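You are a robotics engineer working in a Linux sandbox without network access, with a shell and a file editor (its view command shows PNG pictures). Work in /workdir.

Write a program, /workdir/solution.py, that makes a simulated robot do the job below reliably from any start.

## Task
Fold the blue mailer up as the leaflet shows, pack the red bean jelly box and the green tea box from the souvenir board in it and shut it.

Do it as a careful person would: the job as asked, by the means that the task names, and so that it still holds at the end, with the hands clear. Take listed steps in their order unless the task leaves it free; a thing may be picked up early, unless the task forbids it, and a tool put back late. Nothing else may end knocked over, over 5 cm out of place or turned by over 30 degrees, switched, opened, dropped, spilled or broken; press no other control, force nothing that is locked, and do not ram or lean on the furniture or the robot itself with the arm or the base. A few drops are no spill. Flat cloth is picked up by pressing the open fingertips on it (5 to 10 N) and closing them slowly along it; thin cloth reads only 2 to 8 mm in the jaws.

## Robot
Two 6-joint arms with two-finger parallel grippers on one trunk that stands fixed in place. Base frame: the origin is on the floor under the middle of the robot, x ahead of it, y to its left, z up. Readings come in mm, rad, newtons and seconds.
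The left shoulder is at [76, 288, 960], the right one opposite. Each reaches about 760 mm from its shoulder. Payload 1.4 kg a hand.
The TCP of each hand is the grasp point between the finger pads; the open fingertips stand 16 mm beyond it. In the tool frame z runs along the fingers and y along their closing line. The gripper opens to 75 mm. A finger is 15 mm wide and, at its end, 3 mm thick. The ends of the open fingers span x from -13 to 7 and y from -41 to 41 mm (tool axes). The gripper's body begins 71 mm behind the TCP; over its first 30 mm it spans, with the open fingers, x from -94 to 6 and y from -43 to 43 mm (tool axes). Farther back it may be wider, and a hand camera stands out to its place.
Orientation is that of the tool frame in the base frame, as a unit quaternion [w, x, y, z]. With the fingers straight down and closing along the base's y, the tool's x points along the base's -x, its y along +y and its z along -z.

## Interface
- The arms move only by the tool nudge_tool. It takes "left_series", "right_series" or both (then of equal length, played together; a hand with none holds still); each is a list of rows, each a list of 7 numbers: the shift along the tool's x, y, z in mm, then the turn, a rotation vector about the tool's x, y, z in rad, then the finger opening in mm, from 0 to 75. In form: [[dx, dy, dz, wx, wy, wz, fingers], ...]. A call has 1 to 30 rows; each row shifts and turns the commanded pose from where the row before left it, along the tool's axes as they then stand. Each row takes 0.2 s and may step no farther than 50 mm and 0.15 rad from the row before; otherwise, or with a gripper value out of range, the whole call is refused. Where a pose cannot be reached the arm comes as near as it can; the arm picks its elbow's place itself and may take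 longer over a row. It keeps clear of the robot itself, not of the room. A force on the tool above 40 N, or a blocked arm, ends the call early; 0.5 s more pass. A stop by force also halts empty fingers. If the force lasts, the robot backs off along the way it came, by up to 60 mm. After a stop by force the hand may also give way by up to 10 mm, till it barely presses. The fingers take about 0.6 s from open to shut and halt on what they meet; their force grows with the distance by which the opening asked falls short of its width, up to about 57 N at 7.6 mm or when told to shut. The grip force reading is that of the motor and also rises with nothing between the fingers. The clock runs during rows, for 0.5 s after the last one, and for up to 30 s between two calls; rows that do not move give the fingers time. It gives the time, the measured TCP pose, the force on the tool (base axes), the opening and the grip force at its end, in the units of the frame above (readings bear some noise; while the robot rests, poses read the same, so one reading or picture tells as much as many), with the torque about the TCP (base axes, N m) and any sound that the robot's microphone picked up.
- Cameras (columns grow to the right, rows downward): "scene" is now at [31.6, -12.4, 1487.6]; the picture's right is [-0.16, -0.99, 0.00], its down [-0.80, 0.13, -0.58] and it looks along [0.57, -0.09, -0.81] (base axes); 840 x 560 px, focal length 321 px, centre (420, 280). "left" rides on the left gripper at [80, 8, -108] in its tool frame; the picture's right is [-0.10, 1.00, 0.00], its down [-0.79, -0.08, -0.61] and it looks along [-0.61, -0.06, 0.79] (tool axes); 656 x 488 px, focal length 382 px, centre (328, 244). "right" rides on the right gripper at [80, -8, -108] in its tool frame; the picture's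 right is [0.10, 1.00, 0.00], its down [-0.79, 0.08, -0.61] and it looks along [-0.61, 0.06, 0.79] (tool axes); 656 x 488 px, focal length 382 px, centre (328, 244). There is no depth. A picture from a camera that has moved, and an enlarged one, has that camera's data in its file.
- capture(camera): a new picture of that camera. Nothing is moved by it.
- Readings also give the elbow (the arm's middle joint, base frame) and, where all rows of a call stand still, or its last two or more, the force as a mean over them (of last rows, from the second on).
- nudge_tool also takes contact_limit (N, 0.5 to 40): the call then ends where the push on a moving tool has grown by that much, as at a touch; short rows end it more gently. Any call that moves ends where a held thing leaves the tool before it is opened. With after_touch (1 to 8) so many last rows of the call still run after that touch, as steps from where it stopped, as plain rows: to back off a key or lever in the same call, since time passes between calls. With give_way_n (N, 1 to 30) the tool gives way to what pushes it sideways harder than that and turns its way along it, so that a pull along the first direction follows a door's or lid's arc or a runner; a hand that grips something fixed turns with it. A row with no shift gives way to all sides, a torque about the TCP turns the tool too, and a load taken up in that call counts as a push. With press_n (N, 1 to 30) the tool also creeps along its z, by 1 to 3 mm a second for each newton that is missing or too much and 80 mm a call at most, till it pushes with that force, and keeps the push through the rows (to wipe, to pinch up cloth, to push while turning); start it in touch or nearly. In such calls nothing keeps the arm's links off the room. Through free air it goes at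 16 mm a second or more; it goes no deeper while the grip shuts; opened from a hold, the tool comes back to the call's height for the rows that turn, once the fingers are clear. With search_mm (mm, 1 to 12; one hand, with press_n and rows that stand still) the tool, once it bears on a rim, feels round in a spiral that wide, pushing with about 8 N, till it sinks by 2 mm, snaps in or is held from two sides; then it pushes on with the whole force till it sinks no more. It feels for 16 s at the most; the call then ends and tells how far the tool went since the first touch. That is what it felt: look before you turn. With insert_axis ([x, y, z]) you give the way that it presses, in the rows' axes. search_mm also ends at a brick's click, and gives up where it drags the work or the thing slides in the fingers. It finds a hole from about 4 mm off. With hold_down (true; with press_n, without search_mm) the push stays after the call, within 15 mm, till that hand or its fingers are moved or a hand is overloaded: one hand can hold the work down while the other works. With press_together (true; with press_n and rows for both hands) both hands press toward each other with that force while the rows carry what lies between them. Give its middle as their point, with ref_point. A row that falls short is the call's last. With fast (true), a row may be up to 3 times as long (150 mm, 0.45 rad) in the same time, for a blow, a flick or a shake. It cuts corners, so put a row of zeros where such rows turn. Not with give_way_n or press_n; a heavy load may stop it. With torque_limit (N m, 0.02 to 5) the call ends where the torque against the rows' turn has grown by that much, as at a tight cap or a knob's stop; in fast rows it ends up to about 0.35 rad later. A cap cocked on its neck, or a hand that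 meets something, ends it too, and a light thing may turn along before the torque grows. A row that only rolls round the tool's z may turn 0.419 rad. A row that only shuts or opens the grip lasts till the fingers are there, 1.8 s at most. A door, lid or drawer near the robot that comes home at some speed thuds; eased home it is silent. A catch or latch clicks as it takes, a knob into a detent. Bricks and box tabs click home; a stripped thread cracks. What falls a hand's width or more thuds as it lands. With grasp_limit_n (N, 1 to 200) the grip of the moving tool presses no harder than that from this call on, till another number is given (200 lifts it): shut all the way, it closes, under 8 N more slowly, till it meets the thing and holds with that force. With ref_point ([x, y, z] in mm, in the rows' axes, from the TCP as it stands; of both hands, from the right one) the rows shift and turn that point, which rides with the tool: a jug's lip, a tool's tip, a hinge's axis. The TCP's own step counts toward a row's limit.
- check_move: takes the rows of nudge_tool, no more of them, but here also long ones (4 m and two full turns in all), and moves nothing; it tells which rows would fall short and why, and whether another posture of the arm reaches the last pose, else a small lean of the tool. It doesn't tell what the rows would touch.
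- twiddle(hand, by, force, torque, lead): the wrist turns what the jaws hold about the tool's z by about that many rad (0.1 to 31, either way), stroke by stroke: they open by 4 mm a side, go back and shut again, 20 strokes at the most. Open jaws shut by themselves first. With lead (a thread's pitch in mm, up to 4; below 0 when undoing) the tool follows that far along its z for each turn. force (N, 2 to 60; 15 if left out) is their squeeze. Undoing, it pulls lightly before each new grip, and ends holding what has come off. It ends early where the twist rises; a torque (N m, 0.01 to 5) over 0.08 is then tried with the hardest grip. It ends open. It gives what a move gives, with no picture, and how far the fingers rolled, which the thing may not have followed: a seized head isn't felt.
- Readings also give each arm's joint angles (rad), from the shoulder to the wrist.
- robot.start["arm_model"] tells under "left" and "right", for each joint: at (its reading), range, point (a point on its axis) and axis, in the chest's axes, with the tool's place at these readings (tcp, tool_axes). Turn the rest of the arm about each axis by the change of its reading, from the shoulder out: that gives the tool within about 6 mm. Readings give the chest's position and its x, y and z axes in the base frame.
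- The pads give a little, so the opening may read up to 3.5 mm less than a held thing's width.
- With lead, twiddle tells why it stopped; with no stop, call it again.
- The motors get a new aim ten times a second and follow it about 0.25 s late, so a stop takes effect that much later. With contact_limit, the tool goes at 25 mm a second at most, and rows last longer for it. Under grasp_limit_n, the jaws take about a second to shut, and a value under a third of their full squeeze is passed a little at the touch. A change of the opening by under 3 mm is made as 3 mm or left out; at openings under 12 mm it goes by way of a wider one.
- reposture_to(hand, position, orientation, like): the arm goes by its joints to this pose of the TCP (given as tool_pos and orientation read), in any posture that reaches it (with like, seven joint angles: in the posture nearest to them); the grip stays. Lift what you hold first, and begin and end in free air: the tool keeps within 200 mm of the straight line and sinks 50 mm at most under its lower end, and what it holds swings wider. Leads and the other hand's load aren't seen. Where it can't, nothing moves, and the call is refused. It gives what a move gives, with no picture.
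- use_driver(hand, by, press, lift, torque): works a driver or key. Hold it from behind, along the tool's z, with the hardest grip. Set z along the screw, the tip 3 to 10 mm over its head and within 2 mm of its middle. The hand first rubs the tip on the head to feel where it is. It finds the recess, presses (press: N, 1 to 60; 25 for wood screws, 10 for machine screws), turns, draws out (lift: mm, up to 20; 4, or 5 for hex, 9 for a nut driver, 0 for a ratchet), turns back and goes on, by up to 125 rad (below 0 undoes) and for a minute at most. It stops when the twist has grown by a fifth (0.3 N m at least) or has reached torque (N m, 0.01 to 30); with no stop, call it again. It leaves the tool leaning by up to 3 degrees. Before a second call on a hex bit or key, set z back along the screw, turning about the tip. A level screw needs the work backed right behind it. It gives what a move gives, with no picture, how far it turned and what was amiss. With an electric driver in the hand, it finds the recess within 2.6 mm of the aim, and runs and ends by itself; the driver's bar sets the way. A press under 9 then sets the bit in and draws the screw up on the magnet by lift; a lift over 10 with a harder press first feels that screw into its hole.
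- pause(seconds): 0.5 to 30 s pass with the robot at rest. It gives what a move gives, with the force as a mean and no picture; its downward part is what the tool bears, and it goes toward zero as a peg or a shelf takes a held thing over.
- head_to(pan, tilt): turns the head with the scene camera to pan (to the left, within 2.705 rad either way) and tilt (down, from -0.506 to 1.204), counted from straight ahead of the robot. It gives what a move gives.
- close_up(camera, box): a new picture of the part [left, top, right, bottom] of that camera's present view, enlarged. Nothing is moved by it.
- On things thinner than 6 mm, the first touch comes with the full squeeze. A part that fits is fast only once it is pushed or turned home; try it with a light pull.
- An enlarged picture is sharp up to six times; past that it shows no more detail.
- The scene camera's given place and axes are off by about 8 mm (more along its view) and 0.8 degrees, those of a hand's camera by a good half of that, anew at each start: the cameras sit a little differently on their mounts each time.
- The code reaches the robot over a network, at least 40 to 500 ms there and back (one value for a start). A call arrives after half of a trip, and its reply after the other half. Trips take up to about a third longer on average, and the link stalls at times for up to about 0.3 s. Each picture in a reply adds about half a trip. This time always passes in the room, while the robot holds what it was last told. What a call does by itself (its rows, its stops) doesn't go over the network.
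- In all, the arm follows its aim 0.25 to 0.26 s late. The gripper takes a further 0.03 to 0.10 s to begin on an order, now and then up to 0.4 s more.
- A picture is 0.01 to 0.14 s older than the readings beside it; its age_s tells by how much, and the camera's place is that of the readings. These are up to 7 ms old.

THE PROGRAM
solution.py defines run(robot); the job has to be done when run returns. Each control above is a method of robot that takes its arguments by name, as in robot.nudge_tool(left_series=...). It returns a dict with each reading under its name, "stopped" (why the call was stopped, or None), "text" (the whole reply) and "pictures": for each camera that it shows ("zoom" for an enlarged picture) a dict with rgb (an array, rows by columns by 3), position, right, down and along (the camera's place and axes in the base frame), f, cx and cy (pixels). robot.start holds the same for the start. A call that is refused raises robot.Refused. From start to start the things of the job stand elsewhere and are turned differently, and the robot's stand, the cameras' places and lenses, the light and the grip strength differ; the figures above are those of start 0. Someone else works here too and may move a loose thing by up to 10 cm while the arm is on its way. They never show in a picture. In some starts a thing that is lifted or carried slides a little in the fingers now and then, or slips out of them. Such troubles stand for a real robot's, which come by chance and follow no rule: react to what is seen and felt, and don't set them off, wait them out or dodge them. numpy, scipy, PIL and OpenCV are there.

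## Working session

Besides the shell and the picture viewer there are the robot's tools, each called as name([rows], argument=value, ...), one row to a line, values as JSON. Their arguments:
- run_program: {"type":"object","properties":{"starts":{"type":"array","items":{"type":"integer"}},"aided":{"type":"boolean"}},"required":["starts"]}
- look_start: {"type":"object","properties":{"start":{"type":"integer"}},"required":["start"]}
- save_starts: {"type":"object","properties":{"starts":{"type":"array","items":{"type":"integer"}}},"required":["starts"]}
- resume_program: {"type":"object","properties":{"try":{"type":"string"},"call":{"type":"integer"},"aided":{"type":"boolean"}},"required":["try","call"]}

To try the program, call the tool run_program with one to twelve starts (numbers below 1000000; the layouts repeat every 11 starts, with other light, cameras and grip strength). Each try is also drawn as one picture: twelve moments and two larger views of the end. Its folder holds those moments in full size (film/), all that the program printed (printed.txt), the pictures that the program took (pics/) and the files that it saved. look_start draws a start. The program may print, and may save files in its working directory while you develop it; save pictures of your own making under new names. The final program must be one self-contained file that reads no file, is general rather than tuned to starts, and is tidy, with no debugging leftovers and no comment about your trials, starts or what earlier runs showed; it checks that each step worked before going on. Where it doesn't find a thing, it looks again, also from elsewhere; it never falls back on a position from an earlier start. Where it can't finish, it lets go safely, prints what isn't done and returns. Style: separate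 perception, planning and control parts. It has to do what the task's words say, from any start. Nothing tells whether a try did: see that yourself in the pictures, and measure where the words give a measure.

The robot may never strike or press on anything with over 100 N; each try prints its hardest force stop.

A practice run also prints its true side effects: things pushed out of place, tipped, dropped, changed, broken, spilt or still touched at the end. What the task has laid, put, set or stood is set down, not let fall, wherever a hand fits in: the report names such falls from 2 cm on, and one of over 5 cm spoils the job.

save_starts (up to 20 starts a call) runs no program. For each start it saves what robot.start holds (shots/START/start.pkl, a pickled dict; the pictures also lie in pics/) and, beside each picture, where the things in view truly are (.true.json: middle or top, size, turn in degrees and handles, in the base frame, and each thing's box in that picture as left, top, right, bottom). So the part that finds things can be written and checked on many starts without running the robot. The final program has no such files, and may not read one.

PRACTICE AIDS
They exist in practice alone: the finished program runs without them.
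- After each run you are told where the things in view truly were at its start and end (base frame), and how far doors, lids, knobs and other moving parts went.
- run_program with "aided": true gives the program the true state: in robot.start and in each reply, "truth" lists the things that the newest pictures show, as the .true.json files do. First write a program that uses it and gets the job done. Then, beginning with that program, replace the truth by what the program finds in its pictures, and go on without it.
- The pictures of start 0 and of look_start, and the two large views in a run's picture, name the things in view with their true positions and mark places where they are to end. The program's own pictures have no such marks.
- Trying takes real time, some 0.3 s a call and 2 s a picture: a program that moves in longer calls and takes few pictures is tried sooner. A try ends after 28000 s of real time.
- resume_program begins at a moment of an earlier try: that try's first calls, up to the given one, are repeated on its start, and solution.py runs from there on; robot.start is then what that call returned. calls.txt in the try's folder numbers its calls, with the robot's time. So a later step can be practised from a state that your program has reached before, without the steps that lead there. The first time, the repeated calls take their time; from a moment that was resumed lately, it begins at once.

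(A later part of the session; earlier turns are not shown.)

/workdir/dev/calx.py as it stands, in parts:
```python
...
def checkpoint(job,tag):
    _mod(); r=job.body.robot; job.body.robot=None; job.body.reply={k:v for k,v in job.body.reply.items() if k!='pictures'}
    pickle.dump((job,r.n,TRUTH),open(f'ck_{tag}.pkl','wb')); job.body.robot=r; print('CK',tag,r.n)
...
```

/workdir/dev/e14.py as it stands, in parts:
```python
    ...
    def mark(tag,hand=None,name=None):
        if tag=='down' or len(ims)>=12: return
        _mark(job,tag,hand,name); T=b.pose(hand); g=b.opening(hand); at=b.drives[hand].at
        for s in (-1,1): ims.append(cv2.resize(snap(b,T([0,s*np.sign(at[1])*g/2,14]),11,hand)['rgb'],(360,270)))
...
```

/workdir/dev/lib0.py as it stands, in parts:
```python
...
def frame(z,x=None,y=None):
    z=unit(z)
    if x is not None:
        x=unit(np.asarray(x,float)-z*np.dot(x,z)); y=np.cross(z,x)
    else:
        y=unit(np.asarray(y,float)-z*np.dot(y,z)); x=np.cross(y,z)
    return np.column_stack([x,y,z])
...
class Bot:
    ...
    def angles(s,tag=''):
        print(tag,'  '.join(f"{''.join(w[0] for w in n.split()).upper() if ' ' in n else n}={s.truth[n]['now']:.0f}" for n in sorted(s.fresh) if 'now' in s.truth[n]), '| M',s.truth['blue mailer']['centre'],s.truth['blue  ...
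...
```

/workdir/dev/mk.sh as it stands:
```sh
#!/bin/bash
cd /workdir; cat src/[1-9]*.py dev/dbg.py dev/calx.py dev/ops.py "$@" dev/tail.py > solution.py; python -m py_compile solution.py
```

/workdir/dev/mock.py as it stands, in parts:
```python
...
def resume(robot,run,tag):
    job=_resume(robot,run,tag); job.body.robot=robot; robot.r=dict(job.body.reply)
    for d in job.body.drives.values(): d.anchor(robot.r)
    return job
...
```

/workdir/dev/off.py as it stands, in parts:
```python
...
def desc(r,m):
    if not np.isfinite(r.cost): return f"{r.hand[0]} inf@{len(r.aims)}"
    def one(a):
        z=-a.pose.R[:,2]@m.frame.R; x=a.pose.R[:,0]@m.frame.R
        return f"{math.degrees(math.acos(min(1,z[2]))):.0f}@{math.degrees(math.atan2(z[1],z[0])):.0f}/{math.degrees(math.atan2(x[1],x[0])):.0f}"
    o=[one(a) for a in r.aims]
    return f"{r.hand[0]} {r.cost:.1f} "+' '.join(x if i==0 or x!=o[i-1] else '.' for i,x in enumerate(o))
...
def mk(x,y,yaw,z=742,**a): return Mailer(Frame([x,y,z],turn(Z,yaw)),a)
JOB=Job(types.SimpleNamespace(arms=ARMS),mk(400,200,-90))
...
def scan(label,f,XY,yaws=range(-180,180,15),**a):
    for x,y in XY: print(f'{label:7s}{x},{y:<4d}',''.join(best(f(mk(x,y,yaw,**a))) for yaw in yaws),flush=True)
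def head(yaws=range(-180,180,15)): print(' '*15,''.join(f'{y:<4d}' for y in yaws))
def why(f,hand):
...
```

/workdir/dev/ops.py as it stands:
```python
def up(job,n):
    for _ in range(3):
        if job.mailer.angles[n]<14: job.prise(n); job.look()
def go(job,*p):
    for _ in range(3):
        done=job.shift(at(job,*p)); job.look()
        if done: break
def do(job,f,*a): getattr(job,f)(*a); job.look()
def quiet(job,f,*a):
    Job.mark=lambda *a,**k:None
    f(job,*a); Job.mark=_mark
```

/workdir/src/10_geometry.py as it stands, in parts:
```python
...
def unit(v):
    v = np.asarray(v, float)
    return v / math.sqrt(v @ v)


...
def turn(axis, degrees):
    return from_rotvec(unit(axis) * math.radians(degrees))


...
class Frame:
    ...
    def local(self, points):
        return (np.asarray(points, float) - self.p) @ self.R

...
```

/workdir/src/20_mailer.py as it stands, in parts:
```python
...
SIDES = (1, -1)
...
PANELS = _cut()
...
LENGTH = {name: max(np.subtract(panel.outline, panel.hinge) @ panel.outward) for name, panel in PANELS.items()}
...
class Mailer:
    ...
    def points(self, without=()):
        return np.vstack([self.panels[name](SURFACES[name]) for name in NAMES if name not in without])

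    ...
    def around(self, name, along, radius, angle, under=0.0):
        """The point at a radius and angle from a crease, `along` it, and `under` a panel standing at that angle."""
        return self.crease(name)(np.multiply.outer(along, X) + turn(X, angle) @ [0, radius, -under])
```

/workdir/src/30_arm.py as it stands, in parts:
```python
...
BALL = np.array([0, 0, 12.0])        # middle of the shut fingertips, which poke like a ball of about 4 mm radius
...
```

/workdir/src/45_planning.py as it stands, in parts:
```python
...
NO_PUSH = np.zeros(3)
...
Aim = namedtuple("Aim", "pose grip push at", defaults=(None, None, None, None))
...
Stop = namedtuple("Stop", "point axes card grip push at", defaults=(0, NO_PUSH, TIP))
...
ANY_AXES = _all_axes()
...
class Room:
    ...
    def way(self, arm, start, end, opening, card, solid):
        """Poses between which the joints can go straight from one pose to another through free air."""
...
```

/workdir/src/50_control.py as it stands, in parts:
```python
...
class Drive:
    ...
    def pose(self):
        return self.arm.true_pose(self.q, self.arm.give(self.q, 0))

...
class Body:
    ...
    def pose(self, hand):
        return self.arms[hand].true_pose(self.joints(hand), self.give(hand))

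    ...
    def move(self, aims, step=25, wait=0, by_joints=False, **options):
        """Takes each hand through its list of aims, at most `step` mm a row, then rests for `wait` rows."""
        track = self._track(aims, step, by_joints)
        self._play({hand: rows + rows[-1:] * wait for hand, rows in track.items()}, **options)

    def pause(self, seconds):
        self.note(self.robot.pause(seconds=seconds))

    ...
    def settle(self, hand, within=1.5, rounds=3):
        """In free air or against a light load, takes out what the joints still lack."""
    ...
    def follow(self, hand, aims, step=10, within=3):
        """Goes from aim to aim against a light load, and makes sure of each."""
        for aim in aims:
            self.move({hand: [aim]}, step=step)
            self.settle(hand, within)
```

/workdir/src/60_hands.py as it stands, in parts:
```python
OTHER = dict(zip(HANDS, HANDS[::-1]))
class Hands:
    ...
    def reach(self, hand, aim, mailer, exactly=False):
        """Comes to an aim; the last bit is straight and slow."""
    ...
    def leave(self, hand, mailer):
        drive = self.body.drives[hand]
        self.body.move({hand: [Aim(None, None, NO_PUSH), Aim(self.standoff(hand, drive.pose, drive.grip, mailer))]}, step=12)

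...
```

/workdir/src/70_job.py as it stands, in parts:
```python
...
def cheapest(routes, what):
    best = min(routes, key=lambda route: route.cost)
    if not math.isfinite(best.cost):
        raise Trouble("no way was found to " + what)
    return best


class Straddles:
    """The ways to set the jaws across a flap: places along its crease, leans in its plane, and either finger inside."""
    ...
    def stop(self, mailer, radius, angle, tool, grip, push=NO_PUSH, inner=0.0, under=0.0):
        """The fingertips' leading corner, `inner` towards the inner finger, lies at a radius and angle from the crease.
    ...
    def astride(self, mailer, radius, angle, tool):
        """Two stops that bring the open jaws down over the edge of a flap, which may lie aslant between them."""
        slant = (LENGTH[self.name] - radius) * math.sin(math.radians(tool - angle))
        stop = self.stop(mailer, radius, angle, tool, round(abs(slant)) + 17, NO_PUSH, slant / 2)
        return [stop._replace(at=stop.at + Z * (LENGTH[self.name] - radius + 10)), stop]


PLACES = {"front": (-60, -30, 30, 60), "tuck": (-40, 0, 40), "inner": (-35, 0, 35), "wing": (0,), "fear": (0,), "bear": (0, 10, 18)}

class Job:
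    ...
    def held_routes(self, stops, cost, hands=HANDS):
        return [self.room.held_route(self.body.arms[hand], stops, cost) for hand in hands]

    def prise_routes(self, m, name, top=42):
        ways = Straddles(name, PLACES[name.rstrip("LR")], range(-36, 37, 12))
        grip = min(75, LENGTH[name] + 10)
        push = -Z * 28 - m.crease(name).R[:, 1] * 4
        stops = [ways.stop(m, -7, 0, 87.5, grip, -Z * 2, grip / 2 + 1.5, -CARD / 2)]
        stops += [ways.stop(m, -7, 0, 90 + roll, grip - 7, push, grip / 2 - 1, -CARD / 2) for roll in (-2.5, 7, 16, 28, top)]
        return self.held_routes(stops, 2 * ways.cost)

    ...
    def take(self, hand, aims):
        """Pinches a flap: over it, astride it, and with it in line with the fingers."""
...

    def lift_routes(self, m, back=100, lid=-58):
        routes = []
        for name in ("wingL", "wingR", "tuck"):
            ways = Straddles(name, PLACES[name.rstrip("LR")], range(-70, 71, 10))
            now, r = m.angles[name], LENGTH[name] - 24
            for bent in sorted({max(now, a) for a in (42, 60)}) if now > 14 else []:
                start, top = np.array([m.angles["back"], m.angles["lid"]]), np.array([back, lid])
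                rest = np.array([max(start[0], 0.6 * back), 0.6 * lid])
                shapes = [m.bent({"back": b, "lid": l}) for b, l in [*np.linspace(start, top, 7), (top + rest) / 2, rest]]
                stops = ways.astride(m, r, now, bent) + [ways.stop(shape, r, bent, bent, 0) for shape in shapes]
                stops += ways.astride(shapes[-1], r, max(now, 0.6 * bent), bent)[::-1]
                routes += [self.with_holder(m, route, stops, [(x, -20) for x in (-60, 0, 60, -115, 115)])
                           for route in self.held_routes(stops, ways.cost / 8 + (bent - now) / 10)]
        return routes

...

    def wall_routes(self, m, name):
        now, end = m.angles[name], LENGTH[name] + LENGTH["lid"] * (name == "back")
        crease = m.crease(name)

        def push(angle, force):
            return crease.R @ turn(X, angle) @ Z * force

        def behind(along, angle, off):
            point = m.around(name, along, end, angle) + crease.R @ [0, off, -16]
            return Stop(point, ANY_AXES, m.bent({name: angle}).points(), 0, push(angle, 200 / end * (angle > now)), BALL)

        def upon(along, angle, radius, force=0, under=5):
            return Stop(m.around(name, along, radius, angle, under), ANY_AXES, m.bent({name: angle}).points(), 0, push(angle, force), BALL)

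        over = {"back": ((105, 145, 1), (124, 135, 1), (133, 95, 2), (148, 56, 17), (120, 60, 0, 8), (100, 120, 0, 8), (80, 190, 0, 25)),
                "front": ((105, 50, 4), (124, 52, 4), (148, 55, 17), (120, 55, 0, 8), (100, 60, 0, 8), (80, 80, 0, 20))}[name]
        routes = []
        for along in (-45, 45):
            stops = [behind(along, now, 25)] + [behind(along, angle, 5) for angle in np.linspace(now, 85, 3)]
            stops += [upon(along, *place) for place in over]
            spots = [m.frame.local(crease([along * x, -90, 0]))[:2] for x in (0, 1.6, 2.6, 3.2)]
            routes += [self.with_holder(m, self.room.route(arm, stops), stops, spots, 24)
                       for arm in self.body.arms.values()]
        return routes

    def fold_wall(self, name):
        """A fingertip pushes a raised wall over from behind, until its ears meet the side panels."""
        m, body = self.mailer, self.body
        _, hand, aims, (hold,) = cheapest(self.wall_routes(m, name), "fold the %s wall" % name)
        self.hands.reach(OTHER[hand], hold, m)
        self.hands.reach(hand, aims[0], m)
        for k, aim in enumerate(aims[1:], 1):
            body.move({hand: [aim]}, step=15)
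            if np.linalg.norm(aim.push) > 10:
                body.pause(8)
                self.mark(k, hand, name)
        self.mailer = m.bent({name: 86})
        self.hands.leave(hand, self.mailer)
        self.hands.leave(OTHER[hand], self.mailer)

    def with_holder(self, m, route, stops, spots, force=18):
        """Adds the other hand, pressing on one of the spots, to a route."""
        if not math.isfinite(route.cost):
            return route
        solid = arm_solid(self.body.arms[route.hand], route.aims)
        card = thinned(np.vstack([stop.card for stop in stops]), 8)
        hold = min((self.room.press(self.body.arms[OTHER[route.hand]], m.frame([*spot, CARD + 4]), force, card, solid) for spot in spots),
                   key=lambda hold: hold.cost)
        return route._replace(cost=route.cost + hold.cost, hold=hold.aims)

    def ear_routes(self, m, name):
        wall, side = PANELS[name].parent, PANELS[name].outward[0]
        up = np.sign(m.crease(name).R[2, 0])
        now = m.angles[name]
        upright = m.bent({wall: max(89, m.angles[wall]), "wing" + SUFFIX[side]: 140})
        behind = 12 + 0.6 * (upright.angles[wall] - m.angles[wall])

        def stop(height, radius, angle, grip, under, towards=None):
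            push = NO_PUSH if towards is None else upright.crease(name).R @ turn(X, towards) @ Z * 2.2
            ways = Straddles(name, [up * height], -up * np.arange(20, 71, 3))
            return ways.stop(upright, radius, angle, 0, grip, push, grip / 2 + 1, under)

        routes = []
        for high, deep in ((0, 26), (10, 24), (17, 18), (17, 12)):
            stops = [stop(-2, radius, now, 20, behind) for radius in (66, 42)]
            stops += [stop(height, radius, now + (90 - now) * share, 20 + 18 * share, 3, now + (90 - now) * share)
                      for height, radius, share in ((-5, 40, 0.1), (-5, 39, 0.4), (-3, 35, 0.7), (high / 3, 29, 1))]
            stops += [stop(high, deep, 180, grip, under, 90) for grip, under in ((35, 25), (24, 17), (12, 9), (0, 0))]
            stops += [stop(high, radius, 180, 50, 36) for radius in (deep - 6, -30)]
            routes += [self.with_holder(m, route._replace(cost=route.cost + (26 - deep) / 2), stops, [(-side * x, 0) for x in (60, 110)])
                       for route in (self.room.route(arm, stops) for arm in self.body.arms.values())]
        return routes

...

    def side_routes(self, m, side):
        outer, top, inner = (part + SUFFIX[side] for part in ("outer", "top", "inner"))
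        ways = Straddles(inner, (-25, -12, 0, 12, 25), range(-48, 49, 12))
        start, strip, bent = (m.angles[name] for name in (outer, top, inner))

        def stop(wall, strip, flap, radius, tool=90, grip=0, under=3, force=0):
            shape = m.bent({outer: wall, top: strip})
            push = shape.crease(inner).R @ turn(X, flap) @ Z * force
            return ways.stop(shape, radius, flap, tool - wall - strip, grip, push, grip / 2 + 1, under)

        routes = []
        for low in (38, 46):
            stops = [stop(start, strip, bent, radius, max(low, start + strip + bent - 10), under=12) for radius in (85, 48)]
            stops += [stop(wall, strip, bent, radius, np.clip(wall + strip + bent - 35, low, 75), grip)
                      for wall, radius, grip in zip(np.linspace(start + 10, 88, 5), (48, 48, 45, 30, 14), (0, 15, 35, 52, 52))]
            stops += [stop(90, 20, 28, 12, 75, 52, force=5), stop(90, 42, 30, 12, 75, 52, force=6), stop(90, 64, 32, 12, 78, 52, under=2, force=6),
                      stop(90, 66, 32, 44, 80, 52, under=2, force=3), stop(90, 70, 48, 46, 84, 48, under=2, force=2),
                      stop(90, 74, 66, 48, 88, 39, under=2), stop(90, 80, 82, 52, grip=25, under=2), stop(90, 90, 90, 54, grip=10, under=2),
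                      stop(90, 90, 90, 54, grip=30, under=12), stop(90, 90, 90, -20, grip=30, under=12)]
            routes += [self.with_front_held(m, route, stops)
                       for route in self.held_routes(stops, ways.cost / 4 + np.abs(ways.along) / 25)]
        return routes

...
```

resume_program(try="049_start10", call=506, aided=true)

```text
start 10: the program ran to its end; ended at 1333 s after 36 calls; force stops 0; side effects: none; picture: runs/051_start10/film.png
truly, at the start (base frame, mm): blue mailer middle [426.0, 267.0, 747.0], turned -61.0 degrees; red bean jelly box middle [577.0, -98.0, 762.0], turned 8.0 degrees; blue mailer inside top [430.0, 269.0, 748.0], turned -61.0 degrees; green tea box middle [564.0, -5.0, 761.0], turned 8.0 degrees; blue mailer front wall middle [349.0, 224.0, 747.0], turned to 0.0 degrees (shut 90.0, open 0.0); blue mailer left front ear middle [294.0, 325.0, 747.0], turned to -0.0 degrees (shut 90.0, open 0.0); blue mailer left outer wall middle [365.0, 377.0, 747.0], turned to -0.0 degrees (shut 90.0, open 0.0); blue mailer right front ear middle [406.0, 124.0, 747.0], turned to -0.0 degrees (shut 90.0, open 0.0); blue mailer left wall top middle [347.0, 409.0, 747.0], turned to 0.0 degrees (shut 90.0, open 0.0); blue mailer left inner wall middle [330.0, 439.0, 747.0], turned to 0.0 degrees (shut 90.0, open 0.0); blue mailer right outer wall middle [488.0, 157.0, 747.0], turned to -0.0 degrees (shut 90.0, open 0.0); blue mailer back wall middle [504.0, 311.0, 747.0], turned to -0.0 degrees (shut 90.0, open 0.0); blue mailer left back ear middle [447.0, 411.0, 747.0], turned to 0.0 degrees (shut 90.0, open 0.0); blue mailer right wall top middle [505.0, 126.0, 747.0], turned to 0.0 degrees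 (shut 90.0, open 0.0); blue mailer right back ear middle [559.0, 210.0, 747.0], turned to 0.0 degrees (shut 90.0, open 0.0); blue mailer right inner wall middle [523.0, 95.0, 747.0], turned to 0.0 degrees (shut 90.0, open 0.0)
truly, at the end (base frame, mm): blue mailer middle [401.0, 183.0, 747.0], turned -89.0 degrees; red bean jelly box middle [577.0, -98.0, 762.0], turned 8.0 degrees; blue mailer inside top [405.0, 183.0, 748.0], turned -89.0 degrees; green tea box middle [564.0, -5.0, 761.0], turned 8.0 degrees; blue mailer left wall top middle [398.0, 316.0, 802.0], turned to 37.6 degrees (shut 90.0, open 0.0); blue mailer left inner wall middle [398.0, 285.0, 815.0], turned to 72.3 degrees (shut 90.0, open 0.0); blue mailer left outer wall middle [398.0, 296.0, 773.0], turned to 52.2 degrees (shut 90.0, open 0.0); blue mailer left front ear middle [366.0, 272.0, 779.0], turned to 89.3 degrees (shut 90.0, open 0.0); blue mailer left lid wing middle [459.0, 264.0, 872.0], turned to 94.5 degrees (shut 90.0, open 0.0); blue mailer left back ear middle [433.0, 274.0, 781.0], turned to 89.3 degrees (shut 90.0, open 0.0); blue mailer tuck flap middle [477.0, 184.0, 926.0], turned to 86.9 degrees (shut 90.0, open 0.0); blue mailer front wall middle [343.0, 181.0, 779.0], turned to 87.2 degrees (shut 90.0, open 0.0); blue mailer lid middle [484.0, 184.0, 863.0], turned to -14.8 degrees (shut 90.0, open 0.0); blue mailer back wall middle [461.0, 184.0, 779.0], turned to 83.9 degrees (shut 90.0, open 0.0); blue mailer right lid wing middle [463.0, 103.0, 872.0], turned to 93.0 degrees (shut 90.0, open 0.0); blue mailer right front ear middle [370.0, 93.0, 779.0], turned to 92.1 degrees (shut 90.0, open 0.0)
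truly, parts that move: blue mailer front wall turns from 90 (shut) to 0 (open) degrees: 0 at the start, 0 to 88.1 on the way, 87.2 at the end; blue mailer left front ear turns from 90 (shut) to 0 (open) degrees: -0 at the start, -0 to 90 on the way, 89.3 at the end; blue mailer left outer wall turns from 90 (shut) to 0 (open) degrees: -0 at the start, -0 to 90.4 on the way, 52.2 at the end; blue mailer right front ear turns from 90 (shut) to 0 (open) degrees: -0 at the start, -0 to 92.3 on the way, 92.1 at the end; blue mailer left wall top turns from 90 (shut) to 0 (open) degrees: 0 at the start, 0 to 66.8 on the way, 37.6 at the end; blue mailer left inner wall turns from 90 (shut) to 0 (open) degrees: 0 at the start, 0 to 121 on the way, 72.3 at the end; blue mailer right outer wall turns from 90 (shut) to 0 (open) degrees: -0 at the start, -0 to 0.8 on the way, 0.6 at the end; blue mailer back wall turns from 90 (shut) to 0 (open) degrees: -0 at the start, -0 to 86.9 on the way, 83.9 at the end
0.0
upright [[ 82.9  47.5 146. ] g2/56] back=81 bearR=93 fearL=90 front=87 innerL=120 lid=-10 outerL=90 tilt=2 topL=56 tuck=94 wingL=95 wingR=92 x=406 y=180 yaw=-91
g15N [[-92.6 -26.7  21.5] g9/17] topL=59 wingL=94
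down8 [[-92.7 -27.5  20.7] g9/16] x=404
[-0.6, 0.5, 3.9]
down16 [[-93.2 -28.1  19.9] g9/17] 
[-0.5, 0.5, 13.2]
down24 [[-93.8 -28.6  18.1] g9/17] topL=61
[-1.0, -1.0, 19.6]
roll6 [[-93.4 -28.1  18. ] g10/26] innerL=116 tilt=0 topL=64
roll12 [[-93.  -29.   17.4] g15/19] innerL=113 topL=67 y=177
back [[-91.  -30.9  18.8] g9/14] innerL=117 topL=63 wingL=90 x=401
free [[-90.8 -23.4  98.2] g30/0] back=87 fearR=92 innerL=74 lid=-14 outerL=57 topL=38 tuck=87 wingL=94 y=183 yaw=-89
LOOK  back=84 bearL=89 fearL=89 fearR=92 front=87 innerL=72 lid=-15 outerL=52 topL=38 tuck=87 wingL=94 wingR=93 x=401 y=183 yaw=-89
CK e 542
```

```bash
cd /workdir
python - <<'EOF'
s=open('/workdir/src/70_job.py').read()
a=s.index('    def lift_routes'); b=s.index('    def with_holder')
s=s[:a]+'''    def lift_routes(self, m):
        routes = []
        start, top = np.array([m.angles["back"], m.angles["lid"]]), np.array([OVERBEND, LID_BACK])
        rest = SET * top
        path = [*np.linspace(start, (80, LID_BACK), 4), *np.linspace((100, LID_BACK), top, 4), (top + rest) / 2, rest]
        shapes = [m.bent({"back": back, "lid": lid}) for back, lid in path]
        for name in ("wingL", "wingR"):
            ways = Straddles(name, (0,), range(-70, 71, 10))
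            now, r = m.angles[name], LENGTH[name] - 28
            for bent in sorted({max(now, a) for a in (42, 60)}) if now > 14 else []:
                stops = ways.astride(m, r, now, bent) + [ways.stop(shape, r, bent, bent, 0) for shape in shapes]
                stops += ways.astride(shapes[-1], r, max(now, SET * bent), bent)[::-1]
                routes += [self.with_holder(m, route, stops, [(x, -40) for x in (-60, 0, 60, -115, 115)])
                           for route in self.held_routes(stops, ways.cost / 8 + (bent - now) / 10)]
        return routes

    def lift_lid(self):
        """Folds the back wall by one of the lid's wings, and bends the lid backwards out of the way."""
        m, body = self.mailer, self.body
        _, hand, aims, (hold,) = cheapest(self.lift_routes(m), "lift the lid")
        self.hands.reach(OTHER[hand], hold, m)
        self.take(hand, aims)
        hinge = m.crease("lid")
        at = body.pose(hand).local(hinge(hinge.local(body.pose(hand).p) * X))
        self.mark("pinch", hand, "back")
        body.move({hand: aims[3:6]}, step=20)
        self.mark("half", hand, "back")
        body.move({hand: aims[6:10]}, step=20, wait=1)
        self.overbend(hand, "back", -Z, lambda: 180 - math.degrees(math.asin(min(1, m.crease("back").local(body.pose(hand)(at))[2] / 65))))
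        body.move({hand: aims[10:12]}, step=20, wait=2)
        body.move({hand: aims[12:]}, step=12)
        self.mailer = m.bent({"back": SET * OVERBEND, "lid": SET * LID_BACK})
        self.hands.leave(hand, self.mailer)
        self.hands.leave(OTHER[hand], self.mailer)

    def overbend(self, hand, name, way, angle):
        """Presses a wall ever harder until it has gone far enough to stay upright, and lets the crease set."""
        body = self.body
        for force in range(8, 31, 2):
            body.move({hand: [Aim(push=way * force)]})
            self.mark("%d N %.1f" % (force, angle()), hand, name)
            if angle() > OVERBEND - 1:
                break
        body.move({hand: [Aim(push=NO_PUSH)]})
        body.pause(10)
        self.mark("set", hand, name)

    def front_routes(self, m):
        name = "front"
        now, end, crease = m.angles[name], LENGTH[name], m.crease(name)

        def push(angle, force):
            return crease.R @ turn(X, angle) @ Z * force

        def behind(along, angle, off):
            point = m.around(name, along, end, angle) + crease.R @ [0, off, -16]
            return Stop(point, ANY_AXES, m.bent({name: angle}).points(), 0, push(angle, 3 * (angle > now)), BALL)

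        def upon(along, angle, radius, force=0, under=5):
            return Stop(m.around(name, along, radius, angle, under), ANY_AXES, m.bent({name: angle}).points(), 0, push(angle, force), BALL)

        over = ((105, 50, 4), (124, 52, 4), (OVERBEND, 55, 4), (120, 55, 0, 8), (100, 60, 0, 8), (88, 80, 0, 20))
        routes = []
        for along in (-45, 45):
            stops = [behind(along, now, 25)] + [behind(along, angle, 5) for angle in np.linspace(now, 85, 3)]
            stops += [upon(along, *place) for place in over]
            spots = [m.frame.local(crease([along * x, -90, 0]))[:2] for x in (0, 1.6, 2.6, 3.2)]
            routes += [self.with_holder(m, self.room.route(arm, stops), stops, spots, 24)
                       for arm in self.body.arms.values()]
        return routes

    def fold_front(self):
        """A fingertip pushes the raised front wall over from behind."""
        m, body = self.mailer, self.body
        _, hand, aims, (hold,) = cheapest(self.front_routes(m), "fold the front wall")
        self.hands.reach(OTHER[hand], hold, m)
        self.hands.reach(hand, aims[0], m)
        body.move({hand: aims[1:7]}, step=15)

        def angle():
            _, y, z = m.crease("front").local(body.pose(hand)(BALL))
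            return math.degrees(math.atan2(z, y) + 5 / math.hypot(y, z))

        self.overbend(hand, "front", unit(unit(aims[6].push) - Z), angle)
        body.move({hand: aims[7:]}, step=15)
        self.mailer = m.bent({"front": SET * OVERBEND})
        self.hands.leave(hand, self.mailer)
        self.hands.leave(OTHER[hand], self.mailer)

'''+s[b:]
s=s.replace('''PLACES = {''','''SET = 0.6                   # the share of a bend that a crease keeps when it is held for a while
OVERBEND, LID_BACK = 148, -58
PLACES = {''')
open('/workdir/src/70_job.py','w').write(s)
EOF
cat > tmp/t.py <<'EOF'
exec(open('/workdir/dev/off.py').read())
Ys=range(-135,-44,15); head(Ys); I=dict(innerL=17,innerR=17)
scan('liftL',lambda m:JOB.lift_routes(m),[(400,170),(400,260)],Ys,wingL=22,front=30,**I)
scan('liftR',lambda m:JOB.lift_routes(m),[(400,170),(400,260)],Ys,wingR=22,front=30,**I)
scan('front',lambda m:JOB.front_routes(m),[(400,170),(400,260)],Ys,wingL=25,front=30,back=88,lid=-33,**I)
for n in ('wingL','wingR','innerL','innerR'):
  scan('p'+n,lambda m:JOB.prise_routes(m,n),[(400,170),(400,260)],Ys,front=30)
for s in (-1,1):
  scan('side',lambda m:JOB.side_routes(m,s),[(400,170),(400,260)],Ys,wingL=25,front=88,back=88,lid=-33,**I,**E)
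EOF
python tmp/t.py
```

```text
                -135-120-105-90 -75 -60 -45 
liftL  400,170   .   .   .   .   .   .   .  
liftL  400,260   .   .   .   .   .   .   .  
liftR  400,170   .   .   .   .   .   .   .  
liftR  400,260   .   .   .   .   .   .   .  
front  400,170  l-0 r-0 l-0 r-0 r-0 r-0 r-0 
front  400,260  l-0 l-0 l-0 l-0 l-0 r-0 r-0 
pwingL 400,170  l12 l5  l5  l5  l5  l5  l5  
pwingL 400,260  l5  l5  l5  l5  l5  l5  l5  
pwingR 400,170  l5  l5  l5  l12 l12 l12 l12 
pwingR 400,260  l5  l5  l5  l5  l5  l5  l5  
pinnerL400,170  l0  l0  l0  l0  l0  l0  l0  
pinnerL400,260  l0  l0  l0  l0  l0  l0  l0  
pinnerR400,170  l0  l0  l0  l0  l0  l4  r5  
pinnerR400,260  l0  l0  l0  l0  l0  l0  l1  
side   400,170   .   .  l13 l13 l13  .   .  
side   400,260   .   .  l30 l13 l13  .   .  
side   400,170   .   .  r12 r12 r11  .   .  
side   400,260   .   .   .   .   .  r19  .  
```

```bash
cd /workdir; cat > tmp/t.py <<'EOF'
exec(open('/workdir/dev/off.py').read())
Ys=range(-135,-44,15); head(Ys); I=dict(innerL=17,innerR=17)
why(lambda:JOB.lift_routes(mk(400,170,-90,wingL=22,front=30,**I)),'left')
why(lambda:JOB.lift_routes(mk(400,170,-90,wingR=22,front=30,**I)),'right')
for LID_BACK in (-75,-90,-105):
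  scan('liftL',lambda m:JOB.lift_routes(m),[(400,170),(400,260)],Ys,wingL=22,front=30,**I)
  scan('liftR',lambda m:JOB.lift_routes(m),[(400,170),(400,260)],Ys,wingR=22,front=30,**I)
EOF
python tmp/t.py
```

```text
                -135-120-105-90 -75 -60 -45 
  along 0.0 lean 20.0 flip -1.0: 7:J4 8:J4 9:J4 10:J4
  along 0.0 lean 20.0 flip -1.0: 7:a1 8:J4 9:J4 10:J4
  along 0.0 lean -20.0 flip 1.0: 7:a2 8:J4 9:J4 10:J4
  along 0.0 lean -30.0 flip 1.0: 7:J4 8:J4 9:J4 10:J4 13:a2
liftL  400,170   .   .   .   .   .   .   .  
liftL  400,260   .   .   .   .   .   .   .  
liftR  400,170   .  r7  r10  .   .   .   .  
liftR  400,260   .  r7   .   .   .   .   .  
liftL  400,170   .   .   .   .   .  l3  l13 
liftL  400,260   .   .   .  l20  .  l6   .  
liftR  400,170  r11 r2  r2   .   .   .   .  
liftR  400,260  r9  r2  r2   .   .   .   .  
liftL  400,170   .   .   .  l8  l2  l2  l3  
liftL  400,260   .   .   .  l9  l2  l2  l2  
liftR  400,170  r2  r2  r2  r12  .   .   .  
liftR  400,260  r2  r2  r2   .   .   .   .  
```

```bash
cd /workdir; python - <<'EOF'
s=open('/workdir/src/70_job.py').read()
a=s.index('    def lift_routes'); b=s.index('    def overbend')
s=s[:a]+'''    def lift_routes(self, m):
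        routes = []
        start, top = np.array([m.angles["back"], m.angles["lid"]]), np.array([LIFT, LID_BACK])
        rest = SET * top
        shapes = [m.bent({"back": back, "lid": lid}) for back, lid in (*np.linspace(start, top, 7), (top + rest) / 2, rest)]
        for name in ("wingL", "wingR"):
            ways = Straddles(name, (0,), range(-70, 71, 10))
            now, r = m.angles[name], LENGTH[name] - 28
            for bent in sorted({max(now, a) for a in (42, 60)}) if now > 14 else []:
                stops = ways.astride(m, r, now, bent) + [ways.stop(shape, r, bent, bent, 0) for shape in shapes]
                stops += ways.astride(shapes[-1], r, max(now, SET * bent), bent)[::-1]
                routes += [self.with_holder(m, route, stops, [(x, -10) for x in (-60, 0, 60)], 24)
                           for route in self.held_routes(stops, ways.cost / 8 + (bent - now) / 10)]
        return routes

    def lift_lid(self):
        """Raises the back wall by one of the lid's wings, and bends the lid backwards out of the way."""
        m, body = self.mailer, self.body
        _, hand, aims, (hold,) = cheapest(self.lift_routes(m), "lift the lid")
        self.hands.reach(OTHER[hand], hold, m)
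        self.take(hand, aims)
        self.mark("pinch", hand, "back")
        body.move({hand: aims[3:6]}, step=20)
        self.mark("half", hand, "back")
        body.move({hand: aims[6:9]}, step=20)
        body.settle(hand, 4)
        self.mark("turned", hand, "back")
        body.pause(10)
        body.move({hand: aims[9:11]}, step=20, wait=2)
        body.move({hand: aims[11:]}, step=12)
        self.mailer = m.bent({"back": SET * LIFT, "lid": SET * LID_BACK})
        self.hands.leave(hand, self.mailer)
        self.hands.leave(OTHER[hand], self.mailer)

'''+s[b:]
a=s.index('    def front_routes'); b=s.index('    def with_holder')
s=s[:a]+'''    def wall_routes(self, m, name):
        now, crease = m.angles[name], m.crease(name)

        def stop(point, angle, force):
            return Stop(point, ANY_AXES, m.bent({name: angle}).points(), 0, crease.R @ turn(X, angle) @ Z * force, BALL)

        def upon(along, angle, radius, force=0, under=5):
            return stop(m.around(name, along, radius, angle, under), angle, force)

        def behind_front(along, angle, off):
            return stop(m.around(name, along, LENGTH[name], angle) + crease.R @ [0, off, -16], angle, 3 * (angle > now))

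        def behind_lid(along, angle, radius, under):
            return stop(m.bent({name: angle}).around("lid", along, radius, m.angles["lid"], under), angle, 1.5 * (under < 6))

        routes = []
        for side in SIDES:
            if name == "front":
                along = 45 * side
                stops = [behind_front(along, now, 25)] + [behind_front(along, angle, 5) for angle in np.linspace(now, 85, 3)]
                stops += [upon(along, *place) for place in
                          ((105, 50, 4), (124, 52, 4), (OVERBEND, 55, 4), (120, 55, 0, 8), (100, 60, 0, 8), (88, 80, 0, 20))]
            else:
                along = 78 * side
                stops = [upon(along, *place) for place in ((now, 52, 0, 12), (now + 5, 52, 3), ((now + 100) / 2, 52, 4), (95, 52, 4),
                          (110, 52, 4), (126, 52, 4), (OVERBEND, 55, 4), (120, 55, 0, 8), (100, 55, 0, 8), (88, 55, 0, 16))]
            spots = [m.frame.local(crease([side * x, -90, 0]))[:2] for x in (-115, -70, 0, 70, 115, 145)]
            routes += [self.with_holder(m, self.room.route(arm, stops), stops, spots, 24) for arm in self.body.arms.values()]
        return routes

    def fold_wall(self, name):
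        """A fingertip pushes a raised wall over from behind."""
        m, body = self.mailer, self.body
        _, hand, aims, (hold,) = cheapest(self.wall_routes(m, name), "fold the %s wall" % name)
        self.hands.reach(OTHER[hand], hold, m)
        self.hands.reach(hand, aims[0], m)
        body.move({hand: aims[1:7]}, step=15)

        def angle():
            _, y, z = m.crease(name).local(body.pose(hand)(BALL))
            return math.degrees(math.atan2(z, y) + 5 / math.hypot(y, z))

        self.overbend(hand, name, unit(unit(aims[6].push) - Z), angle)
        body.move({hand: aims[7:]}, step=15)
        self.mailer = m.bent({name: SET * OVERBEND})
        self.hands.leave(hand, self.mailer)
        self.hands.leave(OTHER[hand], self.mailer)

'''+s[b:]
s=s.replace('OVERBEND, LID_BACK = 148, -58','OVERBEND, LIFT, LID_BACK = 148, 105, -58')
open('/workdir/src/70_job.py','w').write(s)
EOF
cat > tmp/t.py <<'EOF'
exec(open('/workdir/dev/off.py').read())
Ys=range(-135,-44,15); head(Ys); I=dict(innerL=17,innerR=17); XY=[(400,170),(400,260)]
scan('liftL',lambda m:JOB.lift_routes(m),XY,Ys,wingL=22,front=30,**I)
scan('liftR',lambda m:JOB.lift_routes(m),XY,Ys,wingR=22,front=30,**I)
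scan('back',lambda m:JOB.wall_routes(m,'back'),XY,Ys,wingR=25,front=30,back=60,lid=-33,**I)
m=mk(400,170,-90,wingR=25,front=30,back=60,lid=-33,**I)
for r in JOB.wall_routes(m,'back'): print(desc(r,m))
EOF
python tmp/t.py
```

```text
                -135-120-105-90 -75 -60 -45 
liftL  400,170   .   .  l2  l2  l2  l2  l2  
liftL  400,260   .   .  l4  l3  l2  l2  l2  
liftR  400,170  r2  r2  r2  r2   .   .   .  
liftR  400,260  r2  r2  r2  r2   .   .   .  
back   400,170  r3  r1  r0  r2  r12 l12 l9  
back   400,260  r1  r1  r0  r10 r18 l17 l9  
l inf@6
r 2.0 80@12/-77 . . 70@13/-75 . . . . . .
l 29.6 60@-83/-2 60@-97/-8 . . 60@-111/-25 70@-129/-43 60@-166/-73 70@-141/-51 60@-111/-25 60@-97/-19
r inf@6
```

```bash
cd /workdir; python - <<'EOF'
s=open('/workdir/src/70_job.py').read()
a=s.index('        def behind_lid'); b=s.index('    def fold_wall')
s=s[:a]+'''        def behind_lid(along, angle, radius, under=5):
            return stop(m.bent({name: angle}).around("lid", along, radius, m.angles["lid"], under), angle, 1.5 * (under < 6))

        routes = []
        for side in SIDES:
            if name == "front":
                x = 45 * side
                ways = [[behind_front(x, now, 25)] + [behind_front(x, angle, 5) for angle in np.linspace(now, 85, 3)]
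                        + [upon(x, 105, 50, 4), upon(x, 124, 52, 4)]]
                away = [upon(x, 100, 60, 0, 8), upon(x, 88, 80, 0, 20)]
            else:
                x = 78 * side
                ways = [[upon(x, now, 52, 0, 12)] + [upon(x, angle, 52, 4) for angle in np.linspace(now + 5, 126, 5)]]
                ways += [[behind_lid(x, now, 150, 16)] + [behind_lid(x, angle, radius) for angle, radius in
                                                          zip(np.linspace(now + 5, 130, 5), (150, 150, 130, 80, 30))]]
                away = [upon(x, 100, 55, 0, 8), upon(x, 88, 55, 0, 16)]
            spots = [m.frame.local(crease([side * x, -90, 0]))[:2] for x in (-115, -70, 0, 70, 115, 145)]
            for way in ways:
                stops = way + [upon(x, OVERBEND, 55, 4), upon(x, 120, 55, 0, 8)] + away
                routes += [self.with_holder(m, self.room.route(arm, stops), stops, spots, 24) for arm in self.body.arms.values()]
        return routes

'''+s[b:]
open('/workdir/src/70_job.py','w').write(s)
EOF
cat > tmp/t.py <<'EOF'
exec(open('/workdir/dev/off.py').read())
Ys=range(-135,-44,15); head(Ys); I=dict(innerL=17,innerR=17); XY=[(400,170),(400,260)]
scan('back',lambda m:JOB.wall_routes(m,'back'),XY,Ys,wingR=25,front=30,back=60,lid=-33,**I)
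m=mk(400,170,-90,wingR=25,front=30,back=60,lid=-33,**I)
for r in JOB.wall_routes(m,'back'): print(desc(r,m))
for n in ('bearL','bearR','fearL','fearR'):
  scan(n,lambda m:JOB.ear_routes(m,n),XY,Ys,back=88,front=88,lid=-33,**I,**{n:-15})
EOF
sed -i 's/upright = m.bent({wall: max(89, m.angles\[wall\]), "wing" + SUFFIX\[side\]: 140})/upright = m.bent({wall: max(89, m.angles[wall])})/' src/70_job.py; python tmp/t.py
```

```text
                -135-120-105-90 -75 -60 -45 
back   400,170  r-0 r-0 r-0 r1  l3  l0  l0  
back   400,260  r-0 r-0 r0  r1  l17 l4  l1  
l inf@6
r 2.0 80@12/-77 . . 70@13/-75 . . . . . .
l inf@10
r 0.7 70@-26/-114 . 60@-14/-107 60@-0/-100 . . . . . 70@-0/-97
l 29.6 60@-83/-2 60@-97/-8 . . 60@-111/-25 70@-129/-43 60@-166/-73 70@-141/-51 60@-111/-25 60@-97/-19
r inf@6
l 15.9 60@-152/-77 . 50@-157/-82 . 40@-171/-88 50@172/-93 60@-166/-73 70@-141/-51 60@-111/-25 60@-97/-19
r inf@0
bearL  400,170   .   .  l26 l16 l16 l16  .  
bearL  400,260   .   .   .  l17 l16 l16 l17 
bearR  400,170   .   .   .   .   .   .   .  
bearR  400,260   .   .   .   .   .   .   .  
fearL  400,170  l2  l0  l0  l0  l0   .   .  
fearL  400,260   .  l1  l0  l0  l0   .   .  
fearR  400,170   .   .  r1  r1  r1  r1   .  
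fearR  400,260   .   .  r1  r1  r1  r1   .  
```

```bash
cd /workdir; cp src/70_job.py dev/job_ctx5.py; python - <<'EOF'
s=open('/workdir/src/70_job.py').read()
a=s.index('    def ear_routes'); b=s.index('    def side_routes')
s=s[:a]+'''    def ear_routes(self, m, name, top=OVERBEND):
        side, up, now = PANELS[name].outward[0], np.sign(m.crease(name).R[2, 0]), m.angles[name]

        def stop(angle, radius, under=5, height=0):
            push = m.crease(name).R @ turn(X, angle) @ Z * 1.5 * (under < 6)
            return Stop(m.around(name, up * height, radius, angle, under), ANY_AXES, m.bent({name: angle}).points(), 0, push, BALL)

        stops = [stop(now, 66, 14), stop(now, 41, 14)] + [stop(angle, 41) for angle in np.linspace(now + 8, top, 8)]
        stops += [stop((top + 90) / 2, 41, 8), stop(SET * top, 41, 18)]
        return [self.with_holder(m, self.room.route(arm, stops), stops, [(-side * x, 0) for x in (30, 60, 110)])
                for arm in self.body.arms.values()]

    def fold_ear(self, name, top=OVERBEND):
        """A fingertip sweeps an ear round, well past its place."""
        m, body = self.mailer, self.body
        _, hand, aims, (hold,) = cheapest(self.ear_routes(m, name, top), "fold the ear " + name)
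        self.hands.reach(OTHER[hand], hold, m)
        self.hands.reach(hand, aims[0], m)
        body.settle(hand)
        body.follow(hand, aims[1:6], within=4)
        self.mark("half", hand, name)
        body.follow(hand, aims[6:10], within=3)
        self.mark("in", hand, name)
        body.pause(10)
        body.move({hand: aims[10:]}, step=10)
        self.mailer = m.bent({name: SET * top})
        self.hands.leave(hand, self.mailer)
        self.hands.leave(OTHER[hand], self.mailer)

'''+s[b:]
open('/workdir/src/70_job.py','w').write(s)
EOF
cat > tmp/t.py <<'EOF'
exec(open('/workdir/dev/off.py').read())
Ys=range(-135,-44,15); head(Ys); I=dict(innerL=17,innerR=17); XY=[(400,170),(400,260)]
done={}
for n in ('bearL','bearR','fearL','fearR'):
  A=dict(back=88,front=88,lid=-33,**I,**{n:-15},**done)
  scan(n,lambda m:JOB.ear_routes(m,n),XY,Ys,**A); done[n]=90
  m=mk(400,170,-90,**A)
  for r in JOB.ear_routes(m,n): print(desc(r,m))
EOF
time python tmp/t.py
```

```text
                -135-120-105-90 -75 -60 -45 
bearL  400,170  l1  l1  l0  l0  l0  l0  l0  
bearL  400,260  l1  l1  l0  l0  l0  l0  l2  
l 0.4 60@-152/-77 . . 50@-157/-82 . 40@-152/-84 40@-133/-82 . . . . .
r inf@0
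bearR  400,170  r1  r0  r0  r0  r0  r0  r2  
bearR  400,260  r1  r-0 r0  r0  r1  r2  r4  
l inf@12
r 0.4 60@-14/-97 . . 50@-16/-95 . 50@-31/-100 . . . 50@-47/-102 . .
fearL  400,170  l0  l-0 l-0 l-0 l-0 l1  l2  
fearL  400,260  l0  l-0 l-0 l-0 l-0 l1  l3  
l -0.1 20@-144/9 . . . 20@180/11 . . . . . . .
r inf@12
fearR  400,170  r2  r1  r0  r-0 r-0 r-0 r1  
fearR  400,260  r4  r1  r0  r-0 r-0 r0  r11 
l inf@12
r -0.1 50@-16/-108 . . . . . . . . . . .
real	0m34.507s
user	0m52.705s
sys	0m0.148s
```

```bash
cd /workdir; cat > dev/e23.py <<'EOF'
def run(robot):
    job=resume(robot,'036','p'); job.look(); quiet(job,go,400,170,-90)
    do(job,'lift_lid'); checkpoint(job,'b'); do(job,'fold_wall','back'); do(job,'fold_wall','front'); checkpoint(job,'c')
    for n in ('bearL','bearR','fearL','fearR'): do(job,'fold_ear',n)
    checkpoint(job,'d')
EOF
dev/mk.sh dev/e23.py; python dev/mock.py dev/e23.py 10
```

```text
start 10 [move the mailer: l6] [lift the lid: l2] [fold the back wall: r1] [fold the front wall: r-0] [fold the ear bearL: l0] [fold the ear bearR: r0] [fold the ear fearL: l-0] [fold the ear fearR: r-0] ok 220 calls 449s cpu 11
```

resume_program(try="036_start10", call=103, aided=true)

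```text
start 10: the program ran to its end; ended at 481 s after 96 calls; force stops 1, the hardest at 40 N; side effects: parcel goods was pushed out of place; parcel right side is still touched; picture: runs/052_start10/film.png
truly, at the start (base frame, mm): blue mailer middle [426.0, 267.0, 747.0], turned -61.0 degrees; red bean jelly box middle [577.0, -98.0, 762.0], turned 8.0 degrees; blue mailer inside top [430.0, 269.0, 748.0], turned -61.0 degrees; green tea box middle [564.0, -5.0, 761.0], turned 8.0 degrees; blue mailer front wall middle [349.0, 224.0, 747.0], turned to 0.0 degrees (shut 90.0, open 0.0); blue mailer left front ear middle [294.0, 325.0, 747.0], turned to -0.0 degrees (shut 90.0, open 0.0); blue mailer left outer wall middle [365.0, 377.0, 747.0], turned to -0.0 degrees (shut 90.0, open 0.0); blue mailer right front ear middle [406.0, 124.0, 747.0], turned to -0.0 degrees (shut 90.0, open 0.0); blue mailer left wall top middle [347.0, 409.0, 747.0], turned to 0.0 degrees (shut 90.0, open 0.0); blue mailer left inner wall middle [330.0, 439.0, 747.0], turned to 0.0 degrees (shut 90.0, open 0.0); blue mailer right outer wall middle [488.0, 157.0, 747.0], turned to -0.0 degrees (shut 90.0, open 0.0); blue mailer back wall middle [504.0, 311.0, 747.0], turned to -0.0 degrees (shut 90.0, open 0.0); blue mailer left back ear middle [447.0, 411.0, 747.0], turned to 0.0 degrees (shut 90.0, open 0.0); blue mailer right wall top middle [505.0, 126.0, 747.0], turned to 0.0 degrees (shut 90.0, open 0.0); blue mailer right back ear middle [559.0, 210.0, 747.0], turned to 0.0 degrees (shut 90.0, open 0.0); blue mailer right inner wall middle [523.0, 95.0, 747.0], turned to 0.0 degrees (shut 90.0, open 0.0)
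truly, at the end (base frame, mm): blue mailer middle [409.0, 102.0, 747.0], turned -71.0 degrees; red bean jelly box middle [616.0, -142.0, 762.0], turned 12.0 degrees; blue mailer inside top [413.0, 103.0, 748.0], turned -71.0 degrees; green tea box middle [596.0, -50.0, 761.0], turned 12.0 degrees; blue mailer right outer wall middle [450.0, -18.0, 747.0], turned to -0.0 degrees (shut 90.0, open 0.0); blue mailer left back ear middle [452.0, 238.0, 761.0], turned to 1.0 degrees (shut 90.0, open 0.0); blue mailer right wall top middle [461.0, -51.0, 747.0], turned to 0.1 degrees (shut 90.0, open 0.0); blue mailer right front ear middle [382.0, -26.0, 778.0], turned to -25.5 degrees (shut 90.0, open 0.0); blue mailer left wall top middle [357.0, 255.0, 747.0], turned to 0.5 degrees (shut 90.0, open 0.0); blue mailer right back ear middle [526.0, 20.0, 761.0], turned to 0.5 degrees (shut 90.0, open 0.0); blue mailer left outer wall middle [369.0, 221.0, 747.0], turned to -0.0 degrees (shut 90.0, open 0.0); blue mailer right inner wall middle [472.0, -83.0, 757.0], turned to 18.2 degrees (shut 90.0, open 0.0); blue mailer left inner wall middle [346.0, 287.0, 756.0], turned to 16.7 degrees (shut 90.0, open 0.0); blue mailer left lid wing middle [528.0, 252.0, 808.0], turned to 22.7 degrees (shut 90.0, open 0.0); blue mailer front wall middle [356.0, 84.0, 779.0], turned to 91.3 degrees (shut 90.0, open 0.0); blue mailer back wall middle [491.0, 129.0, 761.0], turned to 26.0 degrees (shut 90.0, open 0.0)
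truly, parts that move: blue mailer front wall turns from 90 (shut) to 0 (open) degrees: 0 at the start, 0 to 153.3 on the way, 91.3 at the end; blue mailer left front ear turns from 90 (shut) to 0 (open) degrees: -0 at the start, -49.3 to -0 on the way, -25.5 at the end; blue mailer left outer wall turns from 90 (shut) to 0 (open) degrees: -0 at the start, -0.1 to 0.8 on the way, -0 at the end; blue mailer right front ear turns from 90 (shut) to 0 (open) degrees: -0 at the start, -49.3 to -0 on the way, -25.5 at the end; blue mailer left wall top turns from 90 (shut) to 0 (open) degrees: 0 at the start, 0 to 0.5 on the way, 0.5 at the end; blue mailer left inner wall turns from 90 (shut) to 0 (open) degrees: 0 at the start, 0 to 16.9 on the way, 16.7 at the end; blue mailer right outer wall turns from 90 (shut) to 0 (open) degrees: -0 at the start, -2.5 to 1.5 on the way, -0 at the end; blue mailer back wall turns from 90 (shut) to 0 (open) degrees: -0 at the start, -0 to 61.3 on the way, 26 at the end
LOOK  front=36 innerL=17 wingL=22 x=416 y=299 yaw=-94
LOOK  front=34 innerL=17 wingL=22 x=409 y=179 yaw=-87
pinch [[-107.8  200.6   26.7] g2/56] innerR=19 wingL=42
half [[-112.7  165.7   92. ] g2/56] back=29 lid=-4 wingL=45 wingR=24 x=407 y=181 yaw=-85
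turned [[-122.5   89.8  132.5] g2/56] back=61 lid=-8 x=399 y=184 yaw=-81
LOOK  back=26 front=34 innerL=17 wingL=23 x=405 y=182 yaw=-84
CK b 144
8 N 172.3 [[-79.    0.9  11.4] g0/42] 
set [[-72.2   8.8  23.9] g0/42] 
LOOK  front=34 innerL=17 tilt=26 wingL=23 x=415 y=104 yaw=-71
8 N 132.1 [[-43.7 -32.4  31.6] g0/40] fearL=-8 fearR=-8 front=140 lid=-0 tilt=0 x=409 y=102
10 N 135.2 [[-42.6 -32.   28.9] g0/40] fearL=-12 fearR=-12 front=142
12 N 137.3 [[-42.8 -30.5  28.3] g0/40] fearL=-16 fearR=-16 front=144
14 N 139.8 [[-42.6 -30.1  26.4] g0/40] fearL=-21 fearR=-21 front=146
16 N 141.9 [[-42.5 -30.   24.7] g0/40] fearL=-25 fearR=-25 front=148
18 N 143.9 [[-42.7 -28.8  23.9] g0/40] fearL=-29 fearR=-29 front=149
20 N 145.6 [[-42.7 -28.6  22.7] g0/40] fearL=-34 fearR=-34
22 N 148.0 [[-43.2 -27.8  21.4] g0/39] fearL=-44 fearR=-44 front=153
set [[-43.1 -27.   24.6] g0/40] fearL=-46 fearR=-46
LOOK  fearL=-26 innerL=17 wingL=23 x=409 y=102 yaw=-71
CK c 192
EXC Trouble('a move ended early: stopped in row 1 (left hand): the force on the tool passed its limit at 40 N (the readings are from after the stop); the commanded pose is now the measured one') [('run', 1423), ('do', 1416), ('fold_ear', 1252), ('settle', 868), ('_play', 844)]
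```

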